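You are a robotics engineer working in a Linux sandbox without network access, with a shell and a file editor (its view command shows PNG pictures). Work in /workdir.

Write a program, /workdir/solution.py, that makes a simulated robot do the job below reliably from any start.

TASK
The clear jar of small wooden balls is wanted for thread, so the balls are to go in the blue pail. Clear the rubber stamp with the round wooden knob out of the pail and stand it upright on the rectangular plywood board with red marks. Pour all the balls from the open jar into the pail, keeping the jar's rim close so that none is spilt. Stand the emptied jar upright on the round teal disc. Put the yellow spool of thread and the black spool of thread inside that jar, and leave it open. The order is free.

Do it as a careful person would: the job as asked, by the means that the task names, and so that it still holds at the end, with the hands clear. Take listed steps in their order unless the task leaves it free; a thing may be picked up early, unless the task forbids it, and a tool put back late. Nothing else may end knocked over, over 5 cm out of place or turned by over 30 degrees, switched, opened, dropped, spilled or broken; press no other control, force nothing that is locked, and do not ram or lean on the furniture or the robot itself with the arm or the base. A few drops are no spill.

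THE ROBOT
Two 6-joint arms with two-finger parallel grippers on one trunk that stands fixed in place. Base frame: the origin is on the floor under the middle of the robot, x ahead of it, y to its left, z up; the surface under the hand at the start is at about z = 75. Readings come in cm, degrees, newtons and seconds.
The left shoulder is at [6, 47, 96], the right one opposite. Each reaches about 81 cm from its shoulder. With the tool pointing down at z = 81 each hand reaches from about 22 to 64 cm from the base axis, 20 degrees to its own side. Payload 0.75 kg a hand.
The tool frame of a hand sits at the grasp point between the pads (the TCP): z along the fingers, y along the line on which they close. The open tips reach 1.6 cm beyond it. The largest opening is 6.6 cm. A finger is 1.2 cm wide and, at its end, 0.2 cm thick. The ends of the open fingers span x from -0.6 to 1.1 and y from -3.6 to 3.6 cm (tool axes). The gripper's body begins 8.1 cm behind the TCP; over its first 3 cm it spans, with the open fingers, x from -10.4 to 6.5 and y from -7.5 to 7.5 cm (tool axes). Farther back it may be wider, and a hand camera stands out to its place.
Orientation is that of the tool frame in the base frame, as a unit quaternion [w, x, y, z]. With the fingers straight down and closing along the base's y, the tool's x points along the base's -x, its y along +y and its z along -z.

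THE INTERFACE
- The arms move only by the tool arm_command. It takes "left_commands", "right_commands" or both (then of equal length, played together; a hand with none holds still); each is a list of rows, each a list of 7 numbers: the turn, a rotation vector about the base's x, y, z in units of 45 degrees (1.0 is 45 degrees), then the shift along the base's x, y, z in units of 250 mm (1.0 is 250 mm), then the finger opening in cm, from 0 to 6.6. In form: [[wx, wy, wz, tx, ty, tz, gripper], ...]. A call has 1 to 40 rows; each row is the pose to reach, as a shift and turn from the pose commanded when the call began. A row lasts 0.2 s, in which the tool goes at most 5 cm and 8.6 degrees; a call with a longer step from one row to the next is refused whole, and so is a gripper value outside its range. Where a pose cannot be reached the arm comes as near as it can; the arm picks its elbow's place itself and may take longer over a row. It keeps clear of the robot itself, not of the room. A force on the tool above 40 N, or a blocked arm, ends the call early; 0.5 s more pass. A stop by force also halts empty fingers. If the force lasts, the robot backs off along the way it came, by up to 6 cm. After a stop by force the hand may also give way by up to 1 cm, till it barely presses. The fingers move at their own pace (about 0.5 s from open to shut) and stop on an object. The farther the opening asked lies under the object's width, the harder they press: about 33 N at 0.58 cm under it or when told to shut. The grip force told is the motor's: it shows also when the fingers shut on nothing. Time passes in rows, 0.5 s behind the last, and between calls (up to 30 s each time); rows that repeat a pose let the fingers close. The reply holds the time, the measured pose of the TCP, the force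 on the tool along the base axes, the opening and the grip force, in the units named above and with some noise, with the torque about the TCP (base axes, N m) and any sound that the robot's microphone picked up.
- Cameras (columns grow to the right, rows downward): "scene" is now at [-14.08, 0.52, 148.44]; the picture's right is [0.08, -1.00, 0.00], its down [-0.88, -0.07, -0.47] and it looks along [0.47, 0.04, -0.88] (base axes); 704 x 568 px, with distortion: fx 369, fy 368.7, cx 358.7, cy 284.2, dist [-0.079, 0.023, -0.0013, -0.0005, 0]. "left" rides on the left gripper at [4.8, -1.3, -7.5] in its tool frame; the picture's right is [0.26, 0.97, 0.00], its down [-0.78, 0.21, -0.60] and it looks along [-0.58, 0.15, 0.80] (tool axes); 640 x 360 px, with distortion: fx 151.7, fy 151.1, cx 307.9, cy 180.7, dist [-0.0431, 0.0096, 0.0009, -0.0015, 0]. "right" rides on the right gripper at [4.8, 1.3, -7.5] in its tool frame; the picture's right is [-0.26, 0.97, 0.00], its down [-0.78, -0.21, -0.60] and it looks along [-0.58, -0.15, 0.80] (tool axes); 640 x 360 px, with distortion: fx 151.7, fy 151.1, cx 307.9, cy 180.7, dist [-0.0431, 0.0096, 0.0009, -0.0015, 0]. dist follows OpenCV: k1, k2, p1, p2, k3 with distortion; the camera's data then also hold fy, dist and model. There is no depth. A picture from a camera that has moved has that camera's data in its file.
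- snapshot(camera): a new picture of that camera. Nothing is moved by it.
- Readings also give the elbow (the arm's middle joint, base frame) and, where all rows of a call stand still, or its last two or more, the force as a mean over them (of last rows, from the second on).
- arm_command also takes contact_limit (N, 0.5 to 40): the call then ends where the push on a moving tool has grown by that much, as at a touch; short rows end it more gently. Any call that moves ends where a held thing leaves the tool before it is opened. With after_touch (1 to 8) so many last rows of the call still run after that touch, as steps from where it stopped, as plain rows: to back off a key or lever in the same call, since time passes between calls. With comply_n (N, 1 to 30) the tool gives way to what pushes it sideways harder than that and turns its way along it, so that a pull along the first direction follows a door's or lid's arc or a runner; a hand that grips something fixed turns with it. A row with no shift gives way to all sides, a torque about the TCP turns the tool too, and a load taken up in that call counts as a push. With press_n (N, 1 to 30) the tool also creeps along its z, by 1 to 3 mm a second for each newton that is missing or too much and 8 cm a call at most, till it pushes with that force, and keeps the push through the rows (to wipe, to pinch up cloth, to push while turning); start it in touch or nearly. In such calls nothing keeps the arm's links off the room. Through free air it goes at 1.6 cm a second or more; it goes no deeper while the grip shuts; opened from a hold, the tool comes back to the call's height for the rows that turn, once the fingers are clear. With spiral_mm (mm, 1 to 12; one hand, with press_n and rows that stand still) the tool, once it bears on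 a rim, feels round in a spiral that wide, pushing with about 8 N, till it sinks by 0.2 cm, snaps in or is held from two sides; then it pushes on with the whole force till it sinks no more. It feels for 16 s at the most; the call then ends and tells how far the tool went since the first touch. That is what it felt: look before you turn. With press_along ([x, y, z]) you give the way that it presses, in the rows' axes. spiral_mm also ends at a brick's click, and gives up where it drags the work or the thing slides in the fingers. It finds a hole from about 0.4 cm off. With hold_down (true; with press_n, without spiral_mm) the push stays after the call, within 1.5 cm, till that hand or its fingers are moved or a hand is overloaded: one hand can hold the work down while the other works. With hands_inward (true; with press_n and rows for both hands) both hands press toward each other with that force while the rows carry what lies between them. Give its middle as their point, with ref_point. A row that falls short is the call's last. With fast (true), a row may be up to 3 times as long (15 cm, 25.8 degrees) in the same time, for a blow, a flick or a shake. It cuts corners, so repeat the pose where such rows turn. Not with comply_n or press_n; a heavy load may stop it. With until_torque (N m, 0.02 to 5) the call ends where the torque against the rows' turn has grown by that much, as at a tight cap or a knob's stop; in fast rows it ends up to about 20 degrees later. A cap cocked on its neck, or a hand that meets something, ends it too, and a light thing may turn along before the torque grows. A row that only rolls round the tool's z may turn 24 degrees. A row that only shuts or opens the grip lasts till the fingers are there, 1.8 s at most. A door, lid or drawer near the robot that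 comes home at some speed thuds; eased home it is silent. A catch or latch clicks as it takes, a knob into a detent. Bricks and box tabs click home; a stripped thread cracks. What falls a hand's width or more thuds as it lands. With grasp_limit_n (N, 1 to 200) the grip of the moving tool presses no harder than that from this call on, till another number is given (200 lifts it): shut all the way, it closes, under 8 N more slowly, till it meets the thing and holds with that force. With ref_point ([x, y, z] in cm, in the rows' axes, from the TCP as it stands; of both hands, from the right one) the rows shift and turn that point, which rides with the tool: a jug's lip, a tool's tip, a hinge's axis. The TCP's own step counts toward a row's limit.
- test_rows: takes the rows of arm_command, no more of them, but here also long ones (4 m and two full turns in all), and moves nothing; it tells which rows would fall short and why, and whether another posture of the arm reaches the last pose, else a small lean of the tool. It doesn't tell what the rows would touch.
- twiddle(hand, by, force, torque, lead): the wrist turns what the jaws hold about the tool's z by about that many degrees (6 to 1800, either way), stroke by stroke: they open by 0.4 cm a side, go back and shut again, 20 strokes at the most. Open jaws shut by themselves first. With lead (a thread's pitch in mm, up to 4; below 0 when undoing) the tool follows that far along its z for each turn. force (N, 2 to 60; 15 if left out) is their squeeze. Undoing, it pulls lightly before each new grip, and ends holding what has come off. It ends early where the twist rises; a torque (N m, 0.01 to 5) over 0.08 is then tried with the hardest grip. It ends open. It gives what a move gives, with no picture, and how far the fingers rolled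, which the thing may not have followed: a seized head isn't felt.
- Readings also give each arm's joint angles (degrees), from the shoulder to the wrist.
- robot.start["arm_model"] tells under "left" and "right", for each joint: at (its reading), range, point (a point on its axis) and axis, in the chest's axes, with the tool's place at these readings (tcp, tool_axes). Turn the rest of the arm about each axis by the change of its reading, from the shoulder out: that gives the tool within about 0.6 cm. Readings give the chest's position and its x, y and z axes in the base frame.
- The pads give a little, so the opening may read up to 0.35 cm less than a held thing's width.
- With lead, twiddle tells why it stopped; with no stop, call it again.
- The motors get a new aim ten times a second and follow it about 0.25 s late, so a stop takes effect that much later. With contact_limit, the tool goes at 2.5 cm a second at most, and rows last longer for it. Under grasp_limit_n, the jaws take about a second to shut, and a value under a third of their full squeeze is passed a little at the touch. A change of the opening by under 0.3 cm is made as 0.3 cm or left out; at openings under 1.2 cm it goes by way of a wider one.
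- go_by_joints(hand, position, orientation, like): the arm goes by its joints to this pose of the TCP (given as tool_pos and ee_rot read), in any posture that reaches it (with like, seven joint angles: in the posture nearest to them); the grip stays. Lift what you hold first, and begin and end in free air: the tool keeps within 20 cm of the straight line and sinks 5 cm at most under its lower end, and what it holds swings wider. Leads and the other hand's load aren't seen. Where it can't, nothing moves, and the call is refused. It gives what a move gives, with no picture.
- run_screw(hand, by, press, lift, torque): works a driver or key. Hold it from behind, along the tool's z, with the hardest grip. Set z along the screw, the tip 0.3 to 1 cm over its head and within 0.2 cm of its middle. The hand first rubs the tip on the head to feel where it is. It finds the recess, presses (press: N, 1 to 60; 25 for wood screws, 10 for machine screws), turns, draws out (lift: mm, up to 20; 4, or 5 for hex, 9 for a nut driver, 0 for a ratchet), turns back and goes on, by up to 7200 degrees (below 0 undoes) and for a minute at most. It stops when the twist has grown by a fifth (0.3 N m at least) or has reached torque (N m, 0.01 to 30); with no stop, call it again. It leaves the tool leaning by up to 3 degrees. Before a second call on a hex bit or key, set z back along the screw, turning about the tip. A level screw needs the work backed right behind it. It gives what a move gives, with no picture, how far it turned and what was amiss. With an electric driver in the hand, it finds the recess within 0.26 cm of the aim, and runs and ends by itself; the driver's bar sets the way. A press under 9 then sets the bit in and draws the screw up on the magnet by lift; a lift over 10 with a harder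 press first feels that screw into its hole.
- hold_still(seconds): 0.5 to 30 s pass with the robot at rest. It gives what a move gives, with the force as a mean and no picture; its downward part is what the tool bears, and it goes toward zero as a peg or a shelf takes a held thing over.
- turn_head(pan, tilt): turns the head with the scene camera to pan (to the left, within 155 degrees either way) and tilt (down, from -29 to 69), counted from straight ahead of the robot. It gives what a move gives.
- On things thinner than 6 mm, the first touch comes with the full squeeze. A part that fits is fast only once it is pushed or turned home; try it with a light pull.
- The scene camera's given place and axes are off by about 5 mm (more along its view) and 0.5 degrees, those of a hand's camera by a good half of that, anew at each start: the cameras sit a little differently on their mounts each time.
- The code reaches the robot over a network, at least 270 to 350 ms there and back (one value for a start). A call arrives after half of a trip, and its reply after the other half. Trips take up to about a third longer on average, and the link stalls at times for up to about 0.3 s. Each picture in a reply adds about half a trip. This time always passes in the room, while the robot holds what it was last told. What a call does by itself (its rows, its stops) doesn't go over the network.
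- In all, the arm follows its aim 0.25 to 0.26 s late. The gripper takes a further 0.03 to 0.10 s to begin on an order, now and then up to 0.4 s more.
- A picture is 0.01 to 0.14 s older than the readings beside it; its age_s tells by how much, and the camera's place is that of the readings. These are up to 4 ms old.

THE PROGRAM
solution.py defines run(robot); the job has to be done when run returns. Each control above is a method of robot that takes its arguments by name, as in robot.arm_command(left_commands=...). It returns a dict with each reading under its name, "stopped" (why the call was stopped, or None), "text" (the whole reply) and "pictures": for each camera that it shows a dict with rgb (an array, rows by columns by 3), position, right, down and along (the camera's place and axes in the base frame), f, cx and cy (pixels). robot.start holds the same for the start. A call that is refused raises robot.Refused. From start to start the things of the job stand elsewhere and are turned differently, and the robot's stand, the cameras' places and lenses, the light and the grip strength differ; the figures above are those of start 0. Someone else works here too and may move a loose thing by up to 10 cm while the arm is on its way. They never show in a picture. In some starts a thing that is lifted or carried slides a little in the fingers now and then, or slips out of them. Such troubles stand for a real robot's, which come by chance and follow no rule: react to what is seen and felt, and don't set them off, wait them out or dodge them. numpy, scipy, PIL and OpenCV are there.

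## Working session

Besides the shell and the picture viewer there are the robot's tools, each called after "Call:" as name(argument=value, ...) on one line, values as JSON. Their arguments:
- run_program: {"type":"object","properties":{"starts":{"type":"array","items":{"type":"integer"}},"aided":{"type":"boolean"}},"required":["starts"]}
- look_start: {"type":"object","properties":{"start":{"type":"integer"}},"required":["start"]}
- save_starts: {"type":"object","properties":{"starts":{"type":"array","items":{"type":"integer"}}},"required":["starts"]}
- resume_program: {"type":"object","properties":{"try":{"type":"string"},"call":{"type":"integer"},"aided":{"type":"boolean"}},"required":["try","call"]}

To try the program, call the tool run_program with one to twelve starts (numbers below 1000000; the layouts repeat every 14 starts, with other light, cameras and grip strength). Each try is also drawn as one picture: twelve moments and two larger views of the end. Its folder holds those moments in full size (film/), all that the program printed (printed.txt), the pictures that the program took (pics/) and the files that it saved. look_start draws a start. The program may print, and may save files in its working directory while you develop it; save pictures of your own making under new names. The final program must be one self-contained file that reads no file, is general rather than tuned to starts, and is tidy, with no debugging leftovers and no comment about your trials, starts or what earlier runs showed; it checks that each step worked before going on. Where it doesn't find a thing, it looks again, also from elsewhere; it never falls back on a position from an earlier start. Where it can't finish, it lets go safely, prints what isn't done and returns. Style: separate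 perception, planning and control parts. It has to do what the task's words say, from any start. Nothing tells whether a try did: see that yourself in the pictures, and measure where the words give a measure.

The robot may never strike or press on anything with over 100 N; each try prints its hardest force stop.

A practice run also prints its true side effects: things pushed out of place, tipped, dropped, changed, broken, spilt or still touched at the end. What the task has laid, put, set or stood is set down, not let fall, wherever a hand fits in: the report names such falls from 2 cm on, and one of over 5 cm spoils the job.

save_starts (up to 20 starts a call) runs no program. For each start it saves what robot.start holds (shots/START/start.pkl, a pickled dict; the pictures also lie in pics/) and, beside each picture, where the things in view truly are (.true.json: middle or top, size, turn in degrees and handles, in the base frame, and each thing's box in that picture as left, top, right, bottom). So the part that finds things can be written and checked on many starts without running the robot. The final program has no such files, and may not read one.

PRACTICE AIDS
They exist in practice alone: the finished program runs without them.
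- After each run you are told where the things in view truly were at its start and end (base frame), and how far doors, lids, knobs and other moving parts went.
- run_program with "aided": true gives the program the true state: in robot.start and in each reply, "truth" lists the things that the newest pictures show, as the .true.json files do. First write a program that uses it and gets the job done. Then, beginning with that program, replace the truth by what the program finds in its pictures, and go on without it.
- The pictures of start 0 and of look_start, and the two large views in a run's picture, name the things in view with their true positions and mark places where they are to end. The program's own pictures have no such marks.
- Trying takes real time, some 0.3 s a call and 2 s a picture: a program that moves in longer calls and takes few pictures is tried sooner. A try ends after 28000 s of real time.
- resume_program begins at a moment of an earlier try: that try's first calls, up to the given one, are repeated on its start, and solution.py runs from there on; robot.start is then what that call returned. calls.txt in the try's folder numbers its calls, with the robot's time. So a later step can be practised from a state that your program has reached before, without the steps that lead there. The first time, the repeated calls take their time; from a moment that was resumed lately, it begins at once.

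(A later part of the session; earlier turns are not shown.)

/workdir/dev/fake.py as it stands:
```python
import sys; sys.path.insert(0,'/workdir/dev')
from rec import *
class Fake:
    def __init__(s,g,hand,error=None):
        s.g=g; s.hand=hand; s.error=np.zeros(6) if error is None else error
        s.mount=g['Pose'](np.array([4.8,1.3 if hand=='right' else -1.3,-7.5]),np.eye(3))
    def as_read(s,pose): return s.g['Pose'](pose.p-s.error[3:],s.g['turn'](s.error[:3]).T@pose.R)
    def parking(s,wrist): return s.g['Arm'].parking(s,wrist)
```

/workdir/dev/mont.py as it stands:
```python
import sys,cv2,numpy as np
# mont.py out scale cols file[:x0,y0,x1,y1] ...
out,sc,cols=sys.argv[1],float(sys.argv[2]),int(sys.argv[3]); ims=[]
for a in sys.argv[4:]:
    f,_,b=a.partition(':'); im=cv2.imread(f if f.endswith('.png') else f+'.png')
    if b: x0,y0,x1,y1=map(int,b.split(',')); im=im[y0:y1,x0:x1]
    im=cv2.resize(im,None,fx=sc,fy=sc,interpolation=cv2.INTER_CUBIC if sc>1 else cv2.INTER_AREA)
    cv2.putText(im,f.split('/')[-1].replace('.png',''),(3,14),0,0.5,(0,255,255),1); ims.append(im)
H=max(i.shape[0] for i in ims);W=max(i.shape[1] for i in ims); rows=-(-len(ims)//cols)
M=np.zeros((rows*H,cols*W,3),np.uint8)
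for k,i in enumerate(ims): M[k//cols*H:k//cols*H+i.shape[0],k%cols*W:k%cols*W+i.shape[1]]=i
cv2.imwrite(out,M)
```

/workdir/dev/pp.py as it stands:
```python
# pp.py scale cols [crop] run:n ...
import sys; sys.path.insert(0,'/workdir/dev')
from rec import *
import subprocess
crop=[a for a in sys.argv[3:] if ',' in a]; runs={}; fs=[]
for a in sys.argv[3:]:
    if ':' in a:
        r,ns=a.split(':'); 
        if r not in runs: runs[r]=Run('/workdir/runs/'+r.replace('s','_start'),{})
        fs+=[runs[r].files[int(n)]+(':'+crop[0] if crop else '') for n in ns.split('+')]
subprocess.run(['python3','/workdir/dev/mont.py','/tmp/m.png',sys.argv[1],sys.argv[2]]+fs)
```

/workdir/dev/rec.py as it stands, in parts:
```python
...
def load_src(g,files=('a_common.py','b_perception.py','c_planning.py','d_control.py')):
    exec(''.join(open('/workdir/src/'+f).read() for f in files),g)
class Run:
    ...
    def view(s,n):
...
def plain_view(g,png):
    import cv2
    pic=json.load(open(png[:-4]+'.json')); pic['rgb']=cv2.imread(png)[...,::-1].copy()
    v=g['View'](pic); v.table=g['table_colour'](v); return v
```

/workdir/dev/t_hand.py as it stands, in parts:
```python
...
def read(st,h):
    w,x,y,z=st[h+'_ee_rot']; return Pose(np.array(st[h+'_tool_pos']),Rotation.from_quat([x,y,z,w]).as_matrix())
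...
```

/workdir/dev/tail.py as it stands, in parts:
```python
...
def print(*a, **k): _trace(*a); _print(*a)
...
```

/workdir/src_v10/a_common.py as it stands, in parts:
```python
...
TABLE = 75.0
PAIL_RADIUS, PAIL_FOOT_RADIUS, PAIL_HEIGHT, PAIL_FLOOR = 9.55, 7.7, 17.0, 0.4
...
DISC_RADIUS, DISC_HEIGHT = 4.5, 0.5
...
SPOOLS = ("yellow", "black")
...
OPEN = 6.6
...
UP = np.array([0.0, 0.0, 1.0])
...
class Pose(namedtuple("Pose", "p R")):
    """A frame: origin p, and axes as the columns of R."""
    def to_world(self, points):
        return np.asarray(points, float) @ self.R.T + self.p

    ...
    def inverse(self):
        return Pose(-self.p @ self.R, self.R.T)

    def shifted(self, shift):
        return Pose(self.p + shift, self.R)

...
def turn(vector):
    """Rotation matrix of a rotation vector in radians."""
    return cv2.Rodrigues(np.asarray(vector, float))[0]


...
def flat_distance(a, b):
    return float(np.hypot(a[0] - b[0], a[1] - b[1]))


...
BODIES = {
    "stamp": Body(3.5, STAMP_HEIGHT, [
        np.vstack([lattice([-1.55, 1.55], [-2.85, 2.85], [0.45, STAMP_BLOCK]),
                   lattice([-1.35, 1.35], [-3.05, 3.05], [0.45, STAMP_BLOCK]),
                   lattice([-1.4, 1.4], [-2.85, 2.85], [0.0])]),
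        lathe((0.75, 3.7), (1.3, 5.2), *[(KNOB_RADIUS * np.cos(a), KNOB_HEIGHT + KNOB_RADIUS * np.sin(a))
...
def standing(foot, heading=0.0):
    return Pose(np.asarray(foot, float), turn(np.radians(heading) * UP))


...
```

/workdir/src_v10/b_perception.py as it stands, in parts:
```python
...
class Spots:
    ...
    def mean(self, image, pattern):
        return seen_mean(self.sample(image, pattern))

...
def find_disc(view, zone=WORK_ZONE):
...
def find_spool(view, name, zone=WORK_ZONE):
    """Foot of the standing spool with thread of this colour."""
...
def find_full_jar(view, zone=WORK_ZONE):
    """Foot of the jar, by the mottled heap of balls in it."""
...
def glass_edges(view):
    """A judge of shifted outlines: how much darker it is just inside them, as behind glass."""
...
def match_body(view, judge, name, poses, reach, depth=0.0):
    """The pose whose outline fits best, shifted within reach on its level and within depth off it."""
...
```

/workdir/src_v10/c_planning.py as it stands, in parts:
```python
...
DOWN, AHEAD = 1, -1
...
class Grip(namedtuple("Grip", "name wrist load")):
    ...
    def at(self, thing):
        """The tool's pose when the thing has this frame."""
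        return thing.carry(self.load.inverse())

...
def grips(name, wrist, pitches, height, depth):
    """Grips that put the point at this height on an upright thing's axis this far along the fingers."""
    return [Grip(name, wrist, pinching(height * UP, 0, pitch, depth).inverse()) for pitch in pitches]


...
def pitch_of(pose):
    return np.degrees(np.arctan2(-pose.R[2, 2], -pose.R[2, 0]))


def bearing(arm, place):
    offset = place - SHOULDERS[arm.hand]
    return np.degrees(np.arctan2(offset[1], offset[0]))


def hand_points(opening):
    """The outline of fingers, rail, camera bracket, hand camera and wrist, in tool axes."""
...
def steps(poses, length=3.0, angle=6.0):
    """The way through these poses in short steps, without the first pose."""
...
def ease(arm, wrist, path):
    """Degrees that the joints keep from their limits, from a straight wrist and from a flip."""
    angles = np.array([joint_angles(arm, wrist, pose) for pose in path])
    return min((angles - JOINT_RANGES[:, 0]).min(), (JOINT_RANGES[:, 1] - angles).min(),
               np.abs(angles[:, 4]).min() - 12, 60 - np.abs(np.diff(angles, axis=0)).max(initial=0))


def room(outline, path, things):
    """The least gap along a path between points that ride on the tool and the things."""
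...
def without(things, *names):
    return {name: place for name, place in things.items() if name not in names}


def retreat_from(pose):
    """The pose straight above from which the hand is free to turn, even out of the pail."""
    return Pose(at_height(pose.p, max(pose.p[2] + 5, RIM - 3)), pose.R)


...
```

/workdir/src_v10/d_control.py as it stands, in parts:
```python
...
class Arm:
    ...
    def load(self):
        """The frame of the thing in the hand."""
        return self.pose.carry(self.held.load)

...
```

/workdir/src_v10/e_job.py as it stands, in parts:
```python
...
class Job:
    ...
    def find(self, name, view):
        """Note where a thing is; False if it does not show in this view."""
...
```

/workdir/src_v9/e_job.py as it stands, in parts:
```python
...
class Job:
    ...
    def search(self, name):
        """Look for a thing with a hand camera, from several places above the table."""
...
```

```bash
cd /workdir && cat > dev/t_near.py <<'EOF'
# near misses: least gap between the hand's outline and the things at the ends of calls (and on the straight way between them for short calls)
import sys; sys.path.insert(0,'/workdir/dev')
from fake import *
load_src(globals())
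import ast
for path in sorted(glob.glob(sys.argv[1])):
    try: r=Run(path,globals())
    except Exception: continue
    tr=open(path+'/trace.txt').read().split('\n')
    th={}; n=0; T={}
    for l in tr:
        m=re.match(r'#(\d+)',l)
        if m: n=int(m[1])
        m=re.search(r"things (\{.*?\})",l)
        if m: T[n]={k:np.array([*v,TABLE]) for k,v in ast.literal_eval(m[1]).items()}
    err={'left':np.zeros(6),'right':np.zeros(6)}; worst={}; prev={}
    for i,(name,kw,rep,c) in enumerate(r.d['log']):
        n=i+1
        if n in T: th=T[n]
        if n in r.views: err[r.views[n]['hand']]=r.views[n]['error']
        if name!='arm_command': continue
        h='left' if 'left_commands' in kw else 'right'
        w,x,y,z=rep[h+'_ee_rot']; e=err[h]
        pose=Pose(np.array(rep[h+'_tool_pos'])+e[3:],turn(e[:3])@Rotation.from_quat([x,y,z,w]).as_matrix())
        pts=hand_points(rep[h+'_gripper_width'])
        way=[pose] if len(kw[h+'_commands'])>6 or h not in prev else steps([prev[h],pose],1.0)
        prev[h]=pose
        for k,p in th.items():
            if k not in ('pail','yellow','black','jar'): continue
            if k!='pail' and flat_distance(p,pose.p)<(3.0 if k!='jar' else 12): continue
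            P=np.array([q.to_world(pts) for q in way]).reshape(-1,3)
            out=np.linalg.norm((P-p)[:,:2],axis=1); up=P[:,2]-TABLE
            if k=='pail':
                off=out-np.interp(up,[0,PAIL_HEIGHT],[PAIL_FOOT_RADIUS,PAIL_RADIUS]); g=np.where(up<PAIL_HEIGHT,abs(off),np.hypot(off,up-PAIL_HEIGHT)).min()
            else: g=np.hypot(np.maximum(out-BODIES[k].radius,0),np.maximum(up-BODIES[k].height,0)).min()
            key=(h[0],k)
            if g<worst.get(key,(2.0,))[0]: worst[key]=(g,n,c)
    print(path[-11:], int(path.split('start')[1])%14, '; '.join(f"{k[0]}-{k[1]} {v[0]:.1f} #{v[1]} {v[2]}" for k,v in worst.items()))
EOF
python3 dev/t_near.py '/workdir/runs/015_start*'; python3 dev/t_near.py '/workdir/runs/01[01]_start*'
```

```text
015_start22 8 l-pail 0.8 #11 take/grasp/set_opening; r-yellow 0.9 #78 stand_jar/set_down/withdraw; r-pail 1.4 #124 put_in_jar/release/set_opening
015_start23 9 l-pail 0.2 #32 take/grasp/set_opening; r-yellow 1.5 #61 empty_jar/take_jar/settle
015_start24 10 l-pail 0.6 #14 clear_stamp/take/settle; r-pail 1.7 #62 empty_jar/pour/tip_out
015_start25 11 l-pail 0.8 #15 take/grasp/set_opening; r-black 1.8 #56 empty_jar/take_jar/settle; r-pail 0.9 #63 empty_jar/pour/tip_out; r-yellow 0.0 #93 stand_jar/set_down/withdraw
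015_start26 12 l-pail 0.9 #13 take/grasp/set_opening; r-pail 1.2 #103 take/grasp/set_opening; r-jar 0.3 #81 stand_jar/set_down/withdraw
015_start27 13 l-pail 0.9 #15 clear_stamp/take/settle; r-black 1.7 #82 stand_jar/set_down/withdraw
015_start28 0 l-pail 1.4 #12 take/grasp/set_opening; r-black 0.4 #84 stand_jar/set_down/withdraw; r-pail 1.7 #95 stow/take/settle
015_start29 1 l-pail 0.9 #14 take/grasp/set_opening; r-jar 0.2 #83 set_down/release/set_opening; r-black 0.6 #84 stand_jar/set_down/withdraw; r-pail 1.7 #145 put_in_jar/release/set_opening
015_start30 2 l-pail 1.0 #13 take/grasp/set_opening
015_start31 3 l-pail 1.1 #13 take/grasp/set_opening; r-pail 1.7 #145 put_in_jar/release/set_opening
015_start32 4 l-pail 0.9 #12 take/grasp/set_opening; r-black 0.0 #52 empty_jar/take_jar/settle; r-yellow 1.2 #83 stand_jar/set_down/withdraw
015_start33 5 l-pail 0.5 #14 take/grasp/set_opening; r-jar 0.0 #72 stand_jar/set_down/sink
010_start10 10 l-pail 0.6 #25 take_stamp/grasp/set_opening; r-pail 2.0 #67 empty_jar/pour/tip_out
010_start11 11 l-pail 0.8 #14 take_stamp/grasp/set_opening; r-black 1.3 #55 empty_jar/take_jar/settle
010_start12 12 l-pail 0.7 #13 take_stamp/grasp/set_opening; r-jar 0.5 #68 empty_jar/stand_jar/withdraw; r-pail 1.9 #75 stow/take_spool/settle
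010_start13 13 l-pail 0.9 #26 clear_stamp/take_stamp/settle; r-black 1.2 #83 empty_jar/stand_jar/withdraw
010_start14 0 l-pail 0.5 #30 clear_stamp/take_stamp/settle
010_start15 1 l-pail 1.3 #13 take_stamp/grasp/set_opening; r-pail 1.5 #142 put_in_jar/release/set_opening; r-jar 0.6 #70 set_down/release/set_opening; r-black 1.3 #71 empty_jar/stand_jar/withdraw
010_start16 2 l-pail 0.8 #11 clear_stamp/take_stamp/settle; r-pail 0.9 #48 empty_jar/pour/tip_out
010_start17 3 l-pail 0.9 #23 clear_stamp/take_stamp/settle
010_start18 4 l-pail 0.9 #17 take_stamp/grasp/set_opening
010_start19 5 l-pail 1.3 #13 take_stamp/grasp/set_opening
010_start20 6 l-pail 1.1 #18 take_stamp/grasp/set_opening; r-black 1.0 #53 empty_jar/take_jar/settle; r-pail 0.8 #61 empty_jar/pour/tip_out
010_start21 7 l-pail 1.0 #13 take_stamp/grasp/set_opening; r-black 1.8 #69 empty_jar/stand_jar/withdraw; r-pail 1.4 #89 stow/take_spool/withdraw
```

```bash
cd /workdir && cat runs/015_start32/trace.txt | cut -c1-220 | sed -n '/^#43 /,/^#68 /p';  cat runs/015_start23/trace.txt | cut -c1-220 | sed -n '/^#53 /,/^#68 /p'
```

```text
#43 empty_jar/take_jar/look snapshot right
   . jar [ 49.65 -17.14  75.  ] 0.1416964832740494
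#44 t90 empty_jar/take_jar/settle r 2 rows d[ 2.89 -0.24 -1.86] g6.6 -> [ 46.33 -17.45  82.08] F[-8. -8.  5.] w6.6
#45 empty_jar/take_jar/look snapshot right
   . jar [ 49.67 -17.05  75.  ] 0.15936882888214499
#46 t91 empty_jar/take_jar/settle r 1 rows d[ 0.97  0.06 -0.94] g6.6 -> [ 47.31 -17.35  81.06] F[-8. -8.  7.] w6.6
#47 t92 empty_jar/take_jar/settle r 1 rows d[ 0.04 -0.06  0.12] g6.6 -> [ 47.39 -17.38  81.02] F[-9. -7.  4.] w6.6
#48 t94 empty_jar/take_jar/settle r 1 rows d[-0.04 -0.03  0.16] g6.6 -> [ 47.38 -17.37  80.96] F[-1.  0.  1.] w6.6
#49 t94 empty_jar/take_jar/settle r 1 rows d[-0.03 -0.04  0.22] g6.6 -> [ 47.39 -17.42  80.91] F[ 2.  2. -2.] w6.6
#50 t96 empty_jar/take_jar/settle r 1 rows d[-0.04  0.01  0.27] g6.6 -> [ 47.4  -17.59  80.92] F[ 6.  5. -4.] w6.6
#51 t97 empty_jar/take_jar/settle r 2 rows d[ 1.94  0.03 -1.41] g6.6 -> [ 49.14 -17.45  80.49] F[-9. -7.  6.] w6.6
#52 t98 empty_jar/take_jar/settle r 1 rows d[ 0.2  -0.11 -0.98] g6.6 -> [ 49.37 -17.59  79.49] F[-9. -7.  7.] w6.6
#53 t100 take_jar/grasp/set_opening r 2 rows d[0. 0. 0.] g0.0 -> [ 49.45 -17.5   79.46] F[-7. -8.  5.] w5.47
#54 t101 empty_jar/take_jar/withdraw r 3 rows d[0. 0. 5.] g0.0 -> [ 49.27 -17.61  82.71] F[ 3.  5. -9.] w5.47
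#55 t106 empty_jar/pour/travel r 19 rows d[-8.72 36.23 18.25] g0.0 -> [ 41.12  18.82 101.82] F[-10. -16.   4.] w5.47
#56 t110 work/empty_jar/pour r 19 rows d[-3.48  0.38 -3.34] g0.0 -> [37.36 19.38 98.67] F[ -9. -27.  -3.] w5.47
#57 empty_jar/pour/look snapshot right
   . rim [40.25 17.6  92.28] 0.49292415 [39.75 17.38 75.  ]
#58 t114 empty_jar/pour/tip_out r 7 rows d[ 1.5  -0.47 -0.91] g0.0 -> [39.01 18.87 97.49] F[1. 7. 2.] w5.47
#59 t119 empty_jar/pour/tip_out r 21 rows d[-2.2  -4.65  0.8 ] g0.0 -> [37.14 14.3  96.61] F[ 7. 16. -6.] w5.47
#60 t121 empty_jar/pour/tip_out r 6 rows d[0.9  1.29 3.33] g0.0 -> [37.63 15.63 98.95] F[-1.  1. -8.] w5.47
#61 pour/tip_out/look snapshot right
   . balls 0.0
#62 t124 empty_jar/pour/tip_out r 9 rows d[1.28 3.22 0.76] g0.0 -> [ 38.91  18.8  102.63] F[-11. -27.  -4.] w5.49
#63 t129 work/empty_jar/pour r 22 rows d[0.91 0.07 0.48] g0.0 -> [ 39.97  19.2  100.82] F[ 7. 15. -8.] w5.49
#64 t131 work/empty_jar/pour r 3 rows d[ 0.58 -0.58  2.41] g0.0 -> [ 40.56  18.75 102.67] F[12. 19. -5.] w5.47
#65 t135 empty_jar/stand_jar/travel r 16 rows d[ -3.64 -26.7  -14.63] g0.0 -> [36.67 -8.46 92.04] F[-1.  3.  4.] w5.49
#66 empty_jar/stand_jar/look snapshot right
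   . located [-2.14 -1.72  1.47] [0.84 0.45 0.03] matches 37 
   . disc [44.03 -6.73 75.5 ] [43.97 -6.74 75.5 ]
#67 stand_jar/check_unmoved/head_view snapshot scene
#68 t138 work/empty_jar/stand_jar r 3 rows d[ 7.17  1.36 -6.49] g0.0 -> [43.77 -7.53 85.09] F[ -7. -11.   3.] w5.49
#53 t116 look_around/park/travel l 13 rows d[-16.18  14.75  15.36] g6.6 -> [ 30.54  46.53 110.49] F[13. -2.  7.] w6.6
#54 work/look_around/head_view snapshot scene
   . things {'pail': [46.9, 6.8], 'board': [45.2, 31.4], 'disc': [49.5, -12.5], 'jar': [51.2, -23.2], 'yellow': [36.5, -22.3], 'black': [38.9, -12.5], 'stamp': [44.7, 30.4]} unseen {'stamp'} ['stamp']
#55 t122 empty_jar/take_jar/bend_wrist r go_by_joints -> [ 44.05 -47.13 101.93] F[ 1. -2.  9.] w6.6
#56 t126 empty_jar/take_jar/travel r 13 rows d[ -0.92  24.24 -14.22] g6.6 -> [ 43.07 -22.75  87.64] F[2. 2. 5.] w6.6
#57 empty_jar/take_jar/look snapshot right
   . located [ 2.02 -0.04 -2.18] [-0.15 -0.96 -0.08] matches 18 
   . jar [ 52.63 -23.88  75.  ] 0.14184224299895457
#58 t128 empty_jar/take_jar/settle r 4 rows d[ 4.27 -0.01 -4.24] g6.6 -> [ 46.9  -23.07  83.09] F[-9. -7.  6.] w6.6
#59 t129 empty_jar/take_jar/settle r 1 rows d[0.4  0.36 0.2 ] g6.6 -> [ 47.32 -22.7   83.2 ] F[-10.  -7.   5.] w6.6
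#60 empty_jar/take_jar/look snapshot right
   . jar [ 52.61 -23.83  75.  ] 0.17431020736694336
#61 t131 empty_jar/take_jar/settle r 2 rows d[ 2.74 -0.1  -1.55] g6.6 -> [ 50.03 -22.77  81.77] F[-10.  -7.   6.] w6.6
#62 empty_jar/take_jar/look snapshot right
   . jar [ 52.63 -23.88  75.  ] 0.1675950590386448
#63 t133 empty_jar/take_jar/settle r 1 rows d[ 1.05 -0.14 -0.71] g6.6 -> [ 51.05 -22.92  80.99] F[-10.  -6.   5.] w6.6
#64 t134 empty_jar/take_jar/settle r 1 rows d[0.06 0.06 0.1 ] g6.6 -> [ 51.16 -22.89  80.95] F[-9. -7.  5.] w6.6
#65 t135 empty_jar/take_jar/settle r 1 rows d[-0.05  0.03  0.14] g6.6 -> [ 51.18 -22.88  80.95] F[-7. -5.  3.] w6.6
#66 t136 empty_jar/take_jar/settle r 1 rows d[-0.07  0.02  0.14] g6.6 -> [ 51.18 -22.9   80.94] F[-2. -3.  2.] w6.6
#67 t137 empty_jar/take_jar/settle r 1 rows d[-0.07  0.04  0.15] g6.6 -> [ 51.16 -22.75  81.03] F[3. 1. 1.] w6.6
#68 t138 empty_jar/take_jar/settle r 2 rows d[ 2.2  -0.19 -1.24] g6.6 -> [ 53.14 -22.89  80.21] F[-10.  -8.   6.] w6.6
```

```bash
cd /workdir && cat runs/015_start32/trace.txt | cut -c1-220 | sed -n '/^#36 /,/^#43 /p'; grep things runs/015_start32/trace.txt | cut -c1-200; python3 dev/pp.py 1.0 2 015s32:41+43+45+66; python3 - <<'EOF'
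import json,glob
for s in (32,):
    t=json.load(open(glob.glob(f'/workdir/shots/{s}/pics/*scene*.true.json')[0]))
    for x in (t if isinstance(t,list) else t['things']):
        if any(k in x['name'] for k in ('spool','jar','pail','disc')): print(x['name'],x.get('centre') or x)
EOF
```

```text
#36 t74 look_around/park/travel l 10 rows d[-6.52  5.91 15.07] g6.6 -> [ 29.39  46.72 110.3 ] F[ 2. -2. -9.] w6.57
#37 work/look_around/head_view snapshot scene
   . things {'pail': [39.8, 17.4], 'board': [35.5, 40.1], 'disc': [44.0, -6.7], 'jar': [48.0, -16.8], 'yellow': [31.6, -10.2], 'black': [41.5, -18.6], 'stamp': [35.9, 40.2]} unseen {'stamp'} ['stamp']
#38 t80 empty_jar/take_jar/bend_wrist r go_by_joints -> [ 44.04 -47.09 101.88] F[ 1. -0.  7.] w6.6
#39 t84 empty_jar/take_jar/travel r 14 rows d[ -3.1   30.82 -12.84] g6.6 -> [ 40.78 -16.11  89.17] F[0. 2. 6.] w6.6
#40 empty_jar/take_jar/look snapshot right
   . located [-2.29 -1.47  1.63] [0.9  0.46 0.1 ] matches 39 
   . jar [ 49.18 -17.05  75.  ] 0.14377997757552505
#41 t86 empty_jar/take_jar/settle r 4 rows d[ 2.77 -1.03 -5.08] g6.6 -> [ 43.27 -17.53  83.58] F[-7. -8.  5.] w6.6
#42 t88 empty_jar/take_jar/settle r 1 rows d[0.23 0.37 0.43] g6.6 -> [ 43.54 -17.23  83.73] F[-7. -7.  3.] w6.6
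#43 empty_jar/take_jar/look snapshot right
   . things {'pail': [39.9, 17.2], 'board': [35.5, 40.1], 'disc': [44.0, -6.7], 'jar': [48.0, -16.4], 'yellow': [31.6, -10.2], 'black': [41.5, -18.6]} unseen set() []
   . things {'pail': [39.8, 17.4], 'board': [35.5, 40.1], 'disc': [44.0, -6.7], 'jar': [48.0, -16.8], 'yellow': [31.6, -10.2], 'black': [41.5, -18.6], 'stamp': [36.0, 39.9]} unseen {'stamp'} []
   . things {'pail': [39.8, 17.4], 'board': [35.5, 40.1], 'disc': [44.0, -6.7], 'jar': [48.0, -16.8], 'yellow': [31.6, -10.2], 'black': [41.5, -18.6], 'stamp': [35.9, 40.2]} unseen {'stamp'} ['stamp']
   . things {'pail': [39.8, 17.4], 'board': [35.5, 40.1], 'disc': [44.0, -6.7], 'yellow': [31.6, -10.2], 'black': [41.5, -18.6], 'stamp': [35.9, 40.2], 'jar': [43.8, -6.7]} unseen {'stamp'} ['balls', 
   . things {'pail': [39.8, 17.3], 'board': [35.5, 40.1], 'disc': [44.0, -6.7], 'black': [41.5, -18.6], 'stamp': [35.9, 40.2], 'jar': [44.1, -6.8]} unseen {'stamp'} ['balls', 'jar', 'stamp', 'yellow']
   . things {'pail': [39.8, 17.4], 'board': [35.5, 40.1], 'disc': [44.0, -6.7], 'stamp': [35.9, 40.2], 'jar': [44.4, -6.8]} unseen {'stamp'} ['balls', 'black', 'jar', 'stamp', 'yellow']
craft ball jar [48.4, -17.0, 79.0]
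slop pail [39.2, 17.2, 83.5]
thread spool [30.9, -10.1, 77.1]
thread spool [40.8, -18.5, 77.1]Traceback (most recent call last):
  File "/workdir/dev/pp.py", line 10, in <module>
    fs+=[runs[r].files[int(n)]+(':'+crop[0] if crop else '') for n in ns.split('+')]
         ~~~~~~~~~~~~~^^^^^^^^
KeyError: 41
```

View /tmp/m.png

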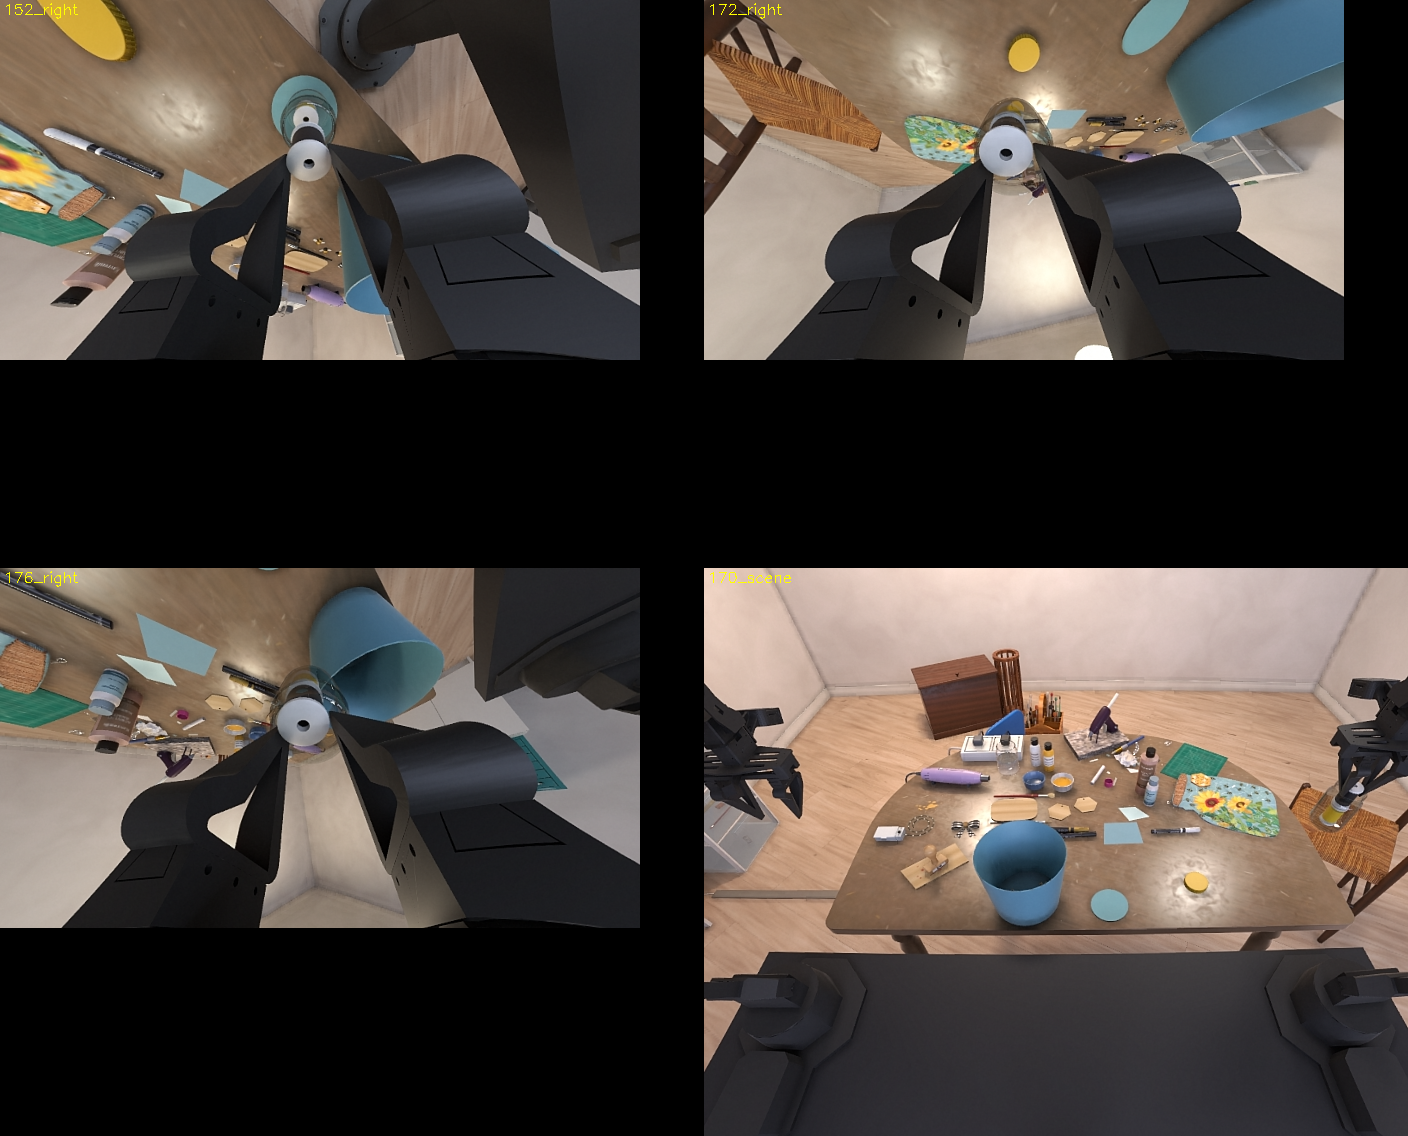

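```bash
cd /workdir && cat > dev/t_room.py <<'EOF'
import sys; sys.path.insert(0,'/workdir/dev')
from fake import *
load_src(globals())
arm=Fake(globals(),'right')
def layout(s):
    t=json.load(open(glob.glob(f'/workdir/shots/{s}/pics/*scene*.true.json')[0])); t=t if isinstance(t,list) else t['things']
    th={}; sp=[]
    for x in t:
        c=x.get('centre') or x.get('top') or x.get('middle')
        if c is None: continue
        p=np.array([c[0],c[1],TABLE]); n=x['name']
        if 'spool' in n: th[SPOOLS[len(sp)]]=p; sp.append(1)
        elif n.endswith('pail'): th['pail']=p
        elif n.endswith('jar') and c[0]<62: th['jar']=p
        elif 'lid' in n and c[0]<62: th['lid']=p
        elif 'disc' in n or 'coaster' in n: th['disc']=p+DISC_HEIGHT*UP
    return th
if __name__=='__main__':
  for s in range(14):
    th=layout(s)
    if 'disc' not in th:
        v=plain_view(globals(),glob.glob(f'/workdir/shots/{s}/pics/*scene*.png')[0]); th['disc']=find_disc(v)
    print(s,{k:v[:2].round(0).tolist() for k,v in th.items()})
    others=without(th,'jar')
    for site in ('jar','disc'):
      for grip in grips("jar", AHEAD, (30,40), 4.7, -0.5):
        row=[]
        for swing in range(-70,71,10):
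            thing=standing(th[site],bearing(arm,th[site])+swing); pose=grip.at(thing)
            back=pose.shifted(-8*pose.R[:,2])
            path=[back,*steps([back,pose,retreat_from(pose)],1.5)]
            g=room(hand_points(OPEN),path,others); e=ease(arm,AHEAD,path)
            row.append(f"{g:3.1f}/{e:<3.0f}" if e>=0 else '   -   ')
        print(f"   {site:4s}{pitch_of(pose):.0f}",*row)
EOF
python3 dev/t_room.py
```

```text
0 {'jar': [45.0, -37.0], 'pail': [33.0, 3.0], 'yellow': [30.0, -14.0], 'black': [38.0, -31.0], 'lid': [35.0, -38.0], 'disc': [40.0, -14.0]}
   jar 30 0.0/31  0.0/35  0.0/37  0.0/38  0.7/31  1.2/24  0.8/20  1.1/18  2.2/20  2.6/24  2.6/31  2.6/38  2.6/37  2.6/35  2.6/31 
   jar 40 0.0/37  0.0/39  0.0/34  0.0/29  0.7/21  2.0/12  1.6/5   1.8/1   2.4/5   2.9/12  2.9/21  2.9/29  2.9/34  2.9/39  2.9/37 
   disc30 -4.8/25  -2.4/29  -0.9/32  0.0/34  0.0/27  0.4/20  1.9/15  1.7/13  1.7/15  2.4/20  2.3/27  2.3/34  2.3/32  3.1/29  3.1/25 
   disc40 -4.7/29  -2.7/32  -0.9/34  0.4/27  0.4/19  0.6/10  2.0/1      -    2.4/1   2.9/10  3.4/19  3.4/27  3.4/34  3.4/32  3.4/29 
1 {'jar': [54.0, -20.0], 'pail': [42.0, 9.0], 'yellow': [37.0, -8.0], 'black': [42.0, -21.0], 'disc': [45.0, -7.0]}
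   jar 30 1.8/14  2.6/18  1.6/22  0.1/25  0.1/23  0.1/15  0.1/7   1.6/4   2.6/7   2.6/15  2.6/23  2.6/25  2.2/22  1.1/18  -1.4/14 
   jar 40 2.9/17  2.9/21  2.2/25  1.5/26  1.6/17  1.6/8      -       -       -    2.9/8   2.9/17  2.9/26  2.0/25  1.1/21  -1.2/17 
   disc30 -3.6/14  -2.2/19  -1.1/22  0.0/26  0.0/23  0.0/14  0.9/7   1.1/4   0.8/7   0.8/14  1.0/23  0.9/26  1.6/22  2.7/19  2.8/14 
   disc40 -3.8/17  -2.1/21  -1.0/25  -0.1/26  0.4/17  0.4/8      -       -       -    1.4/8   1.5/17  2.1/26  2.5/25  2.7/21  2.8/17 
2 {'jar': [48.0, -33.0], 'pail': [36.0, 9.0], 'yellow': [38.0, -22.0], 'black': [50.0, -24.0], 'disc': [34.0, -11.0]}
   jar 30 0.6/28  0.7/31  0.9/33  2.4/36  2.6/29  2.6/22  2.6/17  2.6/15  2.6/17  2.6/22  2.6/29  2.6/36  2.6/33  2.6/31  2.6/28 
   jar 40 1.4/32  1.3/35  1.8/34  2.5/27  2.9/20  2.9/11  2.9/2      -    2.9/2   2.9/11  2.9/20  2.9/27  2.9/34  2.9/35  2.9/32 
   disc30 2.8/27  3.1/30  3.1/33  3.1/35  3.1/28  3.1/21  3.1/16  3.0/14  2.5/16  2.6/21  1.2/28  0.0/35  0.0/33  0.0/30  0.0/27 
   disc40 2.7/31  3.4/34  3.4/34  3.4/27  3.4/19  3.4/10  3.4/1      -    3.4/1   3.1/10  1.8/19  1.2/27  1.3/34  1.3/34  1.2/31 
3 {'jar': [47.0, -28.0], 'pail': [42.0, 2.0], 'yellow': [29.0, -18.0], 'black': [34.0, -33.0], 'disc': [47.0, -17.0]}
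   jar 30 2.6/27  2.6/30  2.6/33  2.6/35  2.0/28  0.4/22  0.5/17  0.5/15  0.5/17  2.1/22  2.6/28  2.6/35  2.6/33  2.6/30  2.6/27 
   jar 40 2.9/32  2.9/34  2.9/34  2.9/27  2.8/19  2.1/10  2.2/2      -    2.1/2   2.9/10  2.9/19  2.9/27  2.9/34  2.9/34  2.9/32 
   disc30 -3.6/22  -1.2/26  0.5/29  1.6/31  2.4/25  2.4/18  3.1/12  3.1/10  3.1/12  3.1/18  3.1/25  3.1/31  3.1/29  3.1/26  3.1/22 
   disc40 -3.5/25  -1.4/29  0.4/32  1.7/26  2.6/18  3.4/9      -       -       -    3.4/9   3.4/18  3.4/26  3.4/32  3.4/29  3.4/25 
4 {'jar': [48.0, -17.0], 'pail': [39.0, 17.0], 'yellow': [31.0, -10.0], 'black': [41.0, -18.0], 'disc': [43.0, -7.0]}
   jar 30 0.3/19  0.6/23  0.2/26  0.0/29  0.0/25  0.0/17  0.0/11  0.2/8   0.6/11  0.4/17  0.3/25  0.3/29  1.1/26  1.8/23  2.2/19 
   jar 40 1.0/23  1.5/26  0.9/29  0.2/26  0.0/18  0.0/9      -       -       -    1.0/9   0.9/18  0.8/26  1.2/29  1.9/26  2.2/23 
   disc30 3.0/15  2.2/20  0.5/24  0.3/27  0.4/24  0.2/15  1.0/8   2.4/5   0.5/8   0.0/15  0.1/24  0.0/27  0.2/24  2.0/20  2.6/15 
   disc40 3.4/19  2.7/23  1.8/26  1.8/26  1.9/17  1.7/8      -       -       -    1.3/8   1.5/17  1.4/26  1.4/26  2.4/23  3.4/19 
5 {'jar': [55.0, -22.0], 'pail': [41.0, 8.0], 'yellow': [40.0, -7.0], 'black': [35.0, -18.0], 'disc': [52.0, -11.0]}
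   jar 30 1.2/15  2.6/20  2.6/23  2.6/26  2.6/24  2.6/15  2.6/8   2.6/5   2.6/8   2.6/15  2.6/24  2.6/26  2.3/23  1.2/20  -1.1/15 
   jar 40 2.9/18  2.9/22  2.9/26  2.9/26  2.9/17  2.9/8      -       -       -    2.9/8   2.9/17  2.9/26  2.1/26  1.1/22  -0.9/18 
   disc30 -5.3/9   -3.4/15  -1.1/19  0.2/22  1.8/22  2.8/13  2.9/5   3.0/1   3.1/5   3.1/13  3.1/22  3.1/22  3.1/19  1.4/15  -1.0/9  
   disc40 -4.3/12  -3.3/17  -1.0/21  1.1/24  2.3/17  3.4/8      -       -       -    3.4/8   3.4/17  3.4/24  3.4/21  1.7/17  -0.5/12 
6 {'jar': [49.0, -23.0], 'pail': [36.0, 18.0], 'yellow': [30.0, -10.0], 'black': [38.0, -23.0], 'disc': [43.0, -10.0]}
   jar 30 1.4/22  1.7/26  0.4/29  0.0/31  0.0/26  0.0/19  0.0/13  0.9/11  1.5/13  1.4/19  1.8/26  2.6/31  2.6/29  2.6/26  2.6/22 
   jar 40 2.3/26  2.1/29  0.6/32  0.1/26  0.4/18  0.3/9      -       -       -    2.2/9   2.3/18  2.9/26  2.9/32  2.9/29  2.9/26 
   disc30 1.4/20  0.0/24  0.0/27  0.0/30  0.0/25  1.1/17  2.7/11  2.3/8   0.7/11  0.7/17  0.7/25  0.6/30  1.7/27  3.1/24  3.1/20 
   disc40 2.0/23  1.3/27  1.4/30  1.4/26  1.3/18  1.8/9      -       -       -    2.3/9   2.3/18  2.2/26  2.7/30  3.4/27  3.4/23 
7 {'jar': [50.0, -34.0], 'pail': [36.0, 12.0], 'yellow': [29.0, -4.0], 'black': [34.0, -23.0], 'lid': [40.0, -33.0], 'disc': [40.0, -13.0]}
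   jar 30 2.6/26  2.6/29  2.6/32  2.6/34  2.6/28  2.6/21  2.6/16  2.6/14  2.6/16  2.6/21  2.6/28  2.6/34  2.6/32  2.6/29  2.6/26 
   jar 40 2.9/30  2.9/33  2.9/34  2.9/27  2.9/19  2.9/10  2.9/1      -    2.9/1   2.9/10  2.9/19  2.9/27  2.9/34  2.9/33  2.9/30 
   disc30 0.8/24  1.9/28  3.1/31  3.0/33  2.6/27  2.7/19  0.8/14  0.0/12  0.1/14  0.1/19  0.0/27  1.7/33  2.6/31  2.7/28  3.1/24 
   disc40 2.5/28  3.0/31  3.4/34  3.4/27  3.4/19  2.9/9   1.7/0      -    1.4/0   1.5/9   1.4/19  2.2/27  3.4/34  3.4/31  3.4/28 
8 {'jar': [49.0, -29.0], 'pail': [42.0, 7.0], 'yellow': [39.0, -24.0], 'black': [38.0, -7.0], 'lid': [40.0, -33.0], 'disc': [47.0, -11.0]}
   jar 30 0.8/25  0.0/29  0.0/31  0.0/34  0.0/27  1.3/20  2.0/15  2.0/13  2.6/15  2.6/20  2.6/27  2.6/34  2.6/31  2.6/29  2.6/25 
   jar 40 1.2/29  0.7/32  0.8/34  0.8/27  0.8/19  1.5/10  2.9/1      -    2.9/1   2.9/10  2.9/19  2.9/27  2.9/34  2.9/32  2.9/29 
   disc30 -3.3/16  -1.4/21  0.0/24  0.1/27  1.7/24  1.3/15  1.3/8   2.0/6   1.7/8   1.8/15  1.7/24  2.7/27  3.1/24  3.1/21  3.1/16 
   disc40 -3.2/20  -1.5/24  0.0/27  0.4/26  1.8/18  2.1/8      -       -       -    3.4/8   3.4/18  3.4/26  3.4/27  3.4/24  3.4/20 
9 {'jar': [53.0, -23.0], 'pail': [47.0, 7.0], 'yellow': [37.0, -22.0], 'black': [40.0, -12.0], 'disc': [50.0, -11.0]}
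   jar 30 2.1/19  2.0/23  1.6/26  1.2/29  1.2/25  1.1/17  2.4/10  2.6/8   2.6/10  2.6/17  2.6/25  2.6/29  2.6/26  2.6/23  1.0/19 
   jar 40 2.9/22  2.9/26  2.9/29  2.9/26  2.9/18  2.9/9      -       -       -    2.9/9   2.9/18  2.9/26  2.9/29  2.9/26  1.2/22 
   disc30 -2.8/12  -1.2/17  0.0/21  0.0/24  0.0/23  0.0/14  0.2/6   1.8/3   1.8/6   1.7/14  2.3/23  3.1/24  3.1/21  3.0/17  0.6/12 
   disc40 -3.0/15  -1.2/20  0.1/24  0.4/26  0.4/17  0.4/8      -       -       -    2.4/8   2.9/17  3.4/26  3.4/24  3.2/20  1.1/15 
10 {'jar': [49.0, -33.0], 'pail': [42.0, 12.0], 'yellow': [36.0, -5.0], 'black': [33.0, -16.0], 'disc': [46.0, -5.0]}
   jar 30 2.6/27  2.6/30  2.6/32  2.6/35  2.6/28  2.6/21  2.6/16  2.6/14  2.6/16  2.6/21  2.6/28  2.6/35  2.6/32  2.6/30  2.6/27 
   jar 40 2.9/31  2.9/34  2.9/34  2.9/27  2.9/19  2.9/10  2.9/2      -    2.9/2   2.9/10  2.9/19  2.9/27  2.9/34  2.9/34  2.9/31 
   disc30 -2.7/10  -1.3/16  -0.2/20  0.0/23  0.0/23  0.8/13  1.5/5   1.2/2   1.5/5   2.4/13  3.1/23  3.1/23  3.1/20  3.1/16  2.3/10 
   disc40 -2.9/13  -1.2/18  -0.1/22  0.4/25  0.4/17  0.9/8      -       -       -    2.7/8   3.4/17  3.4/25  3.4/22  3.4/18  3.4/13 
11 {'jar': [51.0, -20.0], 'pail': [47.0, 12.0], 'yellow': [35.0, -10.0], 'black': [44.0, -18.0], 'disc': [48.0, -5.0]}
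   jar 30 0.2/18  0.2/22  0.2/26  0.2/29  0.2/25  0.3/16  0.6/10  0.3/8   0.3/10  0.3/16  0.9/25  1.5/29  1.8/26  1.9/22  1.6/18 
   jar 40 1.0/22  0.7/26  0.5/29  0.5/26  0.8/18  1.4/9      -       -       -    0.5/9   1.0/18  1.6/26  1.8/29  1.8/26  1.9/22 
   disc30 -2.0/7   -0.8/13  0.3/17  0.9/21  0.9/22  0.9/12  0.8/4      -    0.6/4   0.6/12  0.6/22  0.5/21  1.5/17  3.1/13  1.1/7  
   disc40 -2.0/10  -0.8/15  0.1/19  1.2/23  2.5/17  2.5/8      -       -       -    2.2/8   2.1/17  2.0/23  2.5/19  3.4/15  1.8/10 
12 {'jar': [49.0, -35.0], 'pail': [40.0, 5.0], 'yellow': [39.0, -13.0], 'black': [35.0, -25.0], 'disc': [49.0, -19.0]}
   jar 30 2.6/28  2.3/31  2.4/33  2.3/35  2.6/28  2.6/22  2.6/17  2.6/15  2.6/17  2.6/22  2.6/28  2.6/35  2.6/33  2.6/31  2.6/28 
   jar 40 2.9/32  2.9/35  2.9/34  2.9/27  2.9/19  2.9/10  2.9/2      -    2.9/2   2.9/10  2.9/19  2.9/27  2.9/34  2.9/35  2.9/32 
   disc30 -0.9/20  0.0/24  0.0/28  0.7/30  2.4/25  1.7/17  1.8/11  1.7/9   2.3/11  3.1/17  3.1/25  3.1/30  3.1/28  3.1/24  2.9/20 
   disc40 -0.1/24  1.2/28  1.1/31  1.4/26  2.6/18  3.3/9      -       -       -    3.4/9   3.4/18  3.4/26  3.4/31  3.4/28  3.3/24 
13 {'jar': [45.0, -39.0], 'pail': [33.0, 2.0], 'yellow': [29.0, -17.0], 'black': [29.0, -32.0], 'lid': [35.0, -38.0], 'disc': [43.0, -22.0]}
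   jar 30 2.6/31  2.6/34  2.6/37  2.6/38  2.6/31  2.6/25  2.6/20  2.6/19  2.6/20  2.6/25  2.6/31  2.6/38  2.6/37  2.6/34  2.6/31 
   jar 40 2.9/36  2.9/39  2.9/34  2.9/29  2.9/21  2.9/12  2.9/5   2.9/1   2.9/5   2.9/12  2.9/21  2.9/29  2.9/34  2.9/39  2.9/36 
   disc30 0.4/29  1.0/32  1.0/35  1.0/36  2.4/29  3.0/22  2.1/18  2.3/16  2.1/18  2.8/22  3.1/29  3.1/36  3.1/35  3.1/32  3.1/29 
   disc40 1.2/33  2.4/36  2.7/34  2.6/27  3.3/20  3.4/11  3.4/2      -    3.4/2   3.4/11  3.4/20  3.4/27  3.4/34  3.4/36  3.4/33 
```

```bash
cd /workdir && cat > dev/t_fulljar.py <<'EOF'
import sys; sys.path.insert(0,'/workdir/dev')
from fake import *
from t_room import layout
load_src(globals())
from multiprocessing import Pool
def one(path):
    try: r=Run(path,globals())
    except Exception: return ''
    s=int(path.split('start')[1]); th=layout(s)
    n=r.find('head_view')[0]; v=r.view(n)
    j=find_full_jar(v); off=np.mean([find_spool(v,k)-min((th[q] for q in SPOOLS),key=lambda p:flat_distance(p,find_spool(v,k))) for k in SPOOLS],0)
    m=match_body(v,glass_edges(v),'jar',[standing(j)],2.0)
    tr=open(path+'/trace.txt').read()
    hand=[np.array(x.split(),float) for x in re.findall(r'\. jar \[(.*?)\]',tr)[:3]]
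    held=[Pose(*x['held'][2]) for x in r.views.values() if x['held'] and x['held'][0]=='jar']
    return f"{path[-11:]} full {(j-off-th['jar'])[:2].round(1)} outline {(m.pose.p-off-th['jar'])[:2].round(1)} {m.score:.3f} hand {(hand[-1]-off-th['jar'])[:2].round(1) if hand else ''} pitch {pitch_of(held[0].inverse()) if held else 0:.0f}"
with Pool(2) as p:
    for o in p.map(one,sorted(glob.glob('/workdir/runs/01[015]_start*'))): print(o)
EOF
python3 dev/t_fulljar.py
```

```text
multiprocessing.pool.RemoteTraceback: 
"""
Traceback (most recent call last):
  File "/workdir/dev/t_fulljar.py", line 15, in one
    held=[Pose(*x['held'][2]) for x in r.views.values() if x['held'] and x['held'][0]=='jar']
          ~~~~^^^^^^^^^^^^^^^
TypeError: __main__.Pose() argument after * must be an iterable, not numpy.float64
"""

The above exception was the direct cause of the following exception:

Traceback (most recent call last):
  File "/workdir/dev/t_fulljar.py", line 18, in <module>
    for o in p.map(one,sorted(glob.glob('/workdir/runs/01[015]_start*'))): print(o)
             ~~~~~^^^^^^^^^^^^^^^^^^^^^^^^^^^^^^^^^^^^^^^^^^^^^^^^^^^^^^^
TypeError: __main__.Pose() argument after * must be an iterable, not numpy.float64
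```

```bash
cd /workdir && sed -i "s/held=\[Pose(\*x\['held'\]\[2\]) for x in r.views.values() if x\['held'\] and x\['held'\]\[0\]=='jar'\]/held=[Pose(*x['held'][2]) for x in r.views.values() if x['held'] and x['held'][0]=='jar' and '015' in path]/" dev/t_fulljar.py && python3 dev/t_fulljar.py
```

```text
010_start10 full [-0.5 -0.3] outline [-0.  -0.1] 0.154 hand [-4.  27.5] pitch 0
010_start11 full [-0.  -0.3] outline [ 0.4 -0.2] 0.150 hand [-0.2 -0.9] pitch 0
010_start12 full [-0.3  0.3] outline [ 0.2 -0.2] 0.177 hand [-1.  16.3] pitch 0
010_start13 full [-0.4  0.1] outline [ 0.5 -0.2] 0.159 hand [-2.9 16.5] pitch 0
010_start14 full [-0.1  0.3] outline [ 0.2 -0. ] 0.173 hand  pitch 0
010_start15 full [-0.7  0.3] outline [ 0.3 -0. ] 0.158 hand [-9.7 11.7] pitch 0
010_start16 full [-0.3 -0.1] outline [ 0.2 -0.2] 0.190 hand [-14.9  22.7] pitch 0
010_start17 full [-0.2  0.4] outline [ 0.3 -0.1] 0.158 hand [-0.5 11.3] pitch 0
010_start18 full [-0.6  0.3] outline [ 0.4 -0.1] 0.150 hand  pitch 0
010_start19 full [-0.7  0.7] outline [ 0.4 -0. ] 0.143 hand  pitch 0
010_start20 full [-0.5  0.5] outline [ 0.5 -0.2] 0.165 hand [-4.8 12.2] pitch 0
010_start21 full [-0.3  0. ] outline [ 0.3 -0.2] 0.152 hand [-9.7 21.5] pitch 0








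015_start22 full [-0.6  0.2] outline [ 0.2 -0.2] 0.171 hand [ 0.5 -0.2] pitch 30
015_start23 full [-0.8  0.5] outline [ 0.6 -0.2] 0.143 hand [ 0.6 -0.1] pitch 30
015_start24 full [-0.4 -0. ] outline [ 0.2 -0.3] 0.161 hand [ 0.2 -0.4] pitch 30
015_start25 full [0.4 0.5] outline [ 0.5 -0.1] 0.160 hand [0.2 0.2] pitch 30
015_start26 full [-0.1  0.1] outline [ 0.3 -0.2] 0.171 hand [ 0.6 -0.6] pitch 30
015_start27 full [0.2 0.2] outline [ 0.5 -0.2] 0.165 hand [0.5 0.1] pitch 30
015_start28 full [-0.1 -0.3] outline [ 0.2 -0.3] 0.177 hand [ 0.4 -0.4] pitch 30
015_start29 full [-0.7  0.1] outline [ 0.3 -0.1] 0.149 hand [0.1 0.1] pitch 30
015_start30 full [0.2 0.2] outline [ 0.4 -0.2] 0.193 hand [ 0.5 -0.3] pitch 30
015_start31 full [-0.6  0.1] outline [ 0.2 -0.3] 0.161 hand [ 0.2 -0.3] pitch 30
015_start32 full [-1.1  0.7] outline [ 0.3 -0.1] 0.152 hand [0.6 0.1] pitch 40
015_start33 full [-0.7  0.5] outline [ 0.6 -0.3] 0.138 hand [ 0.6 -0.4] pitch 30
```

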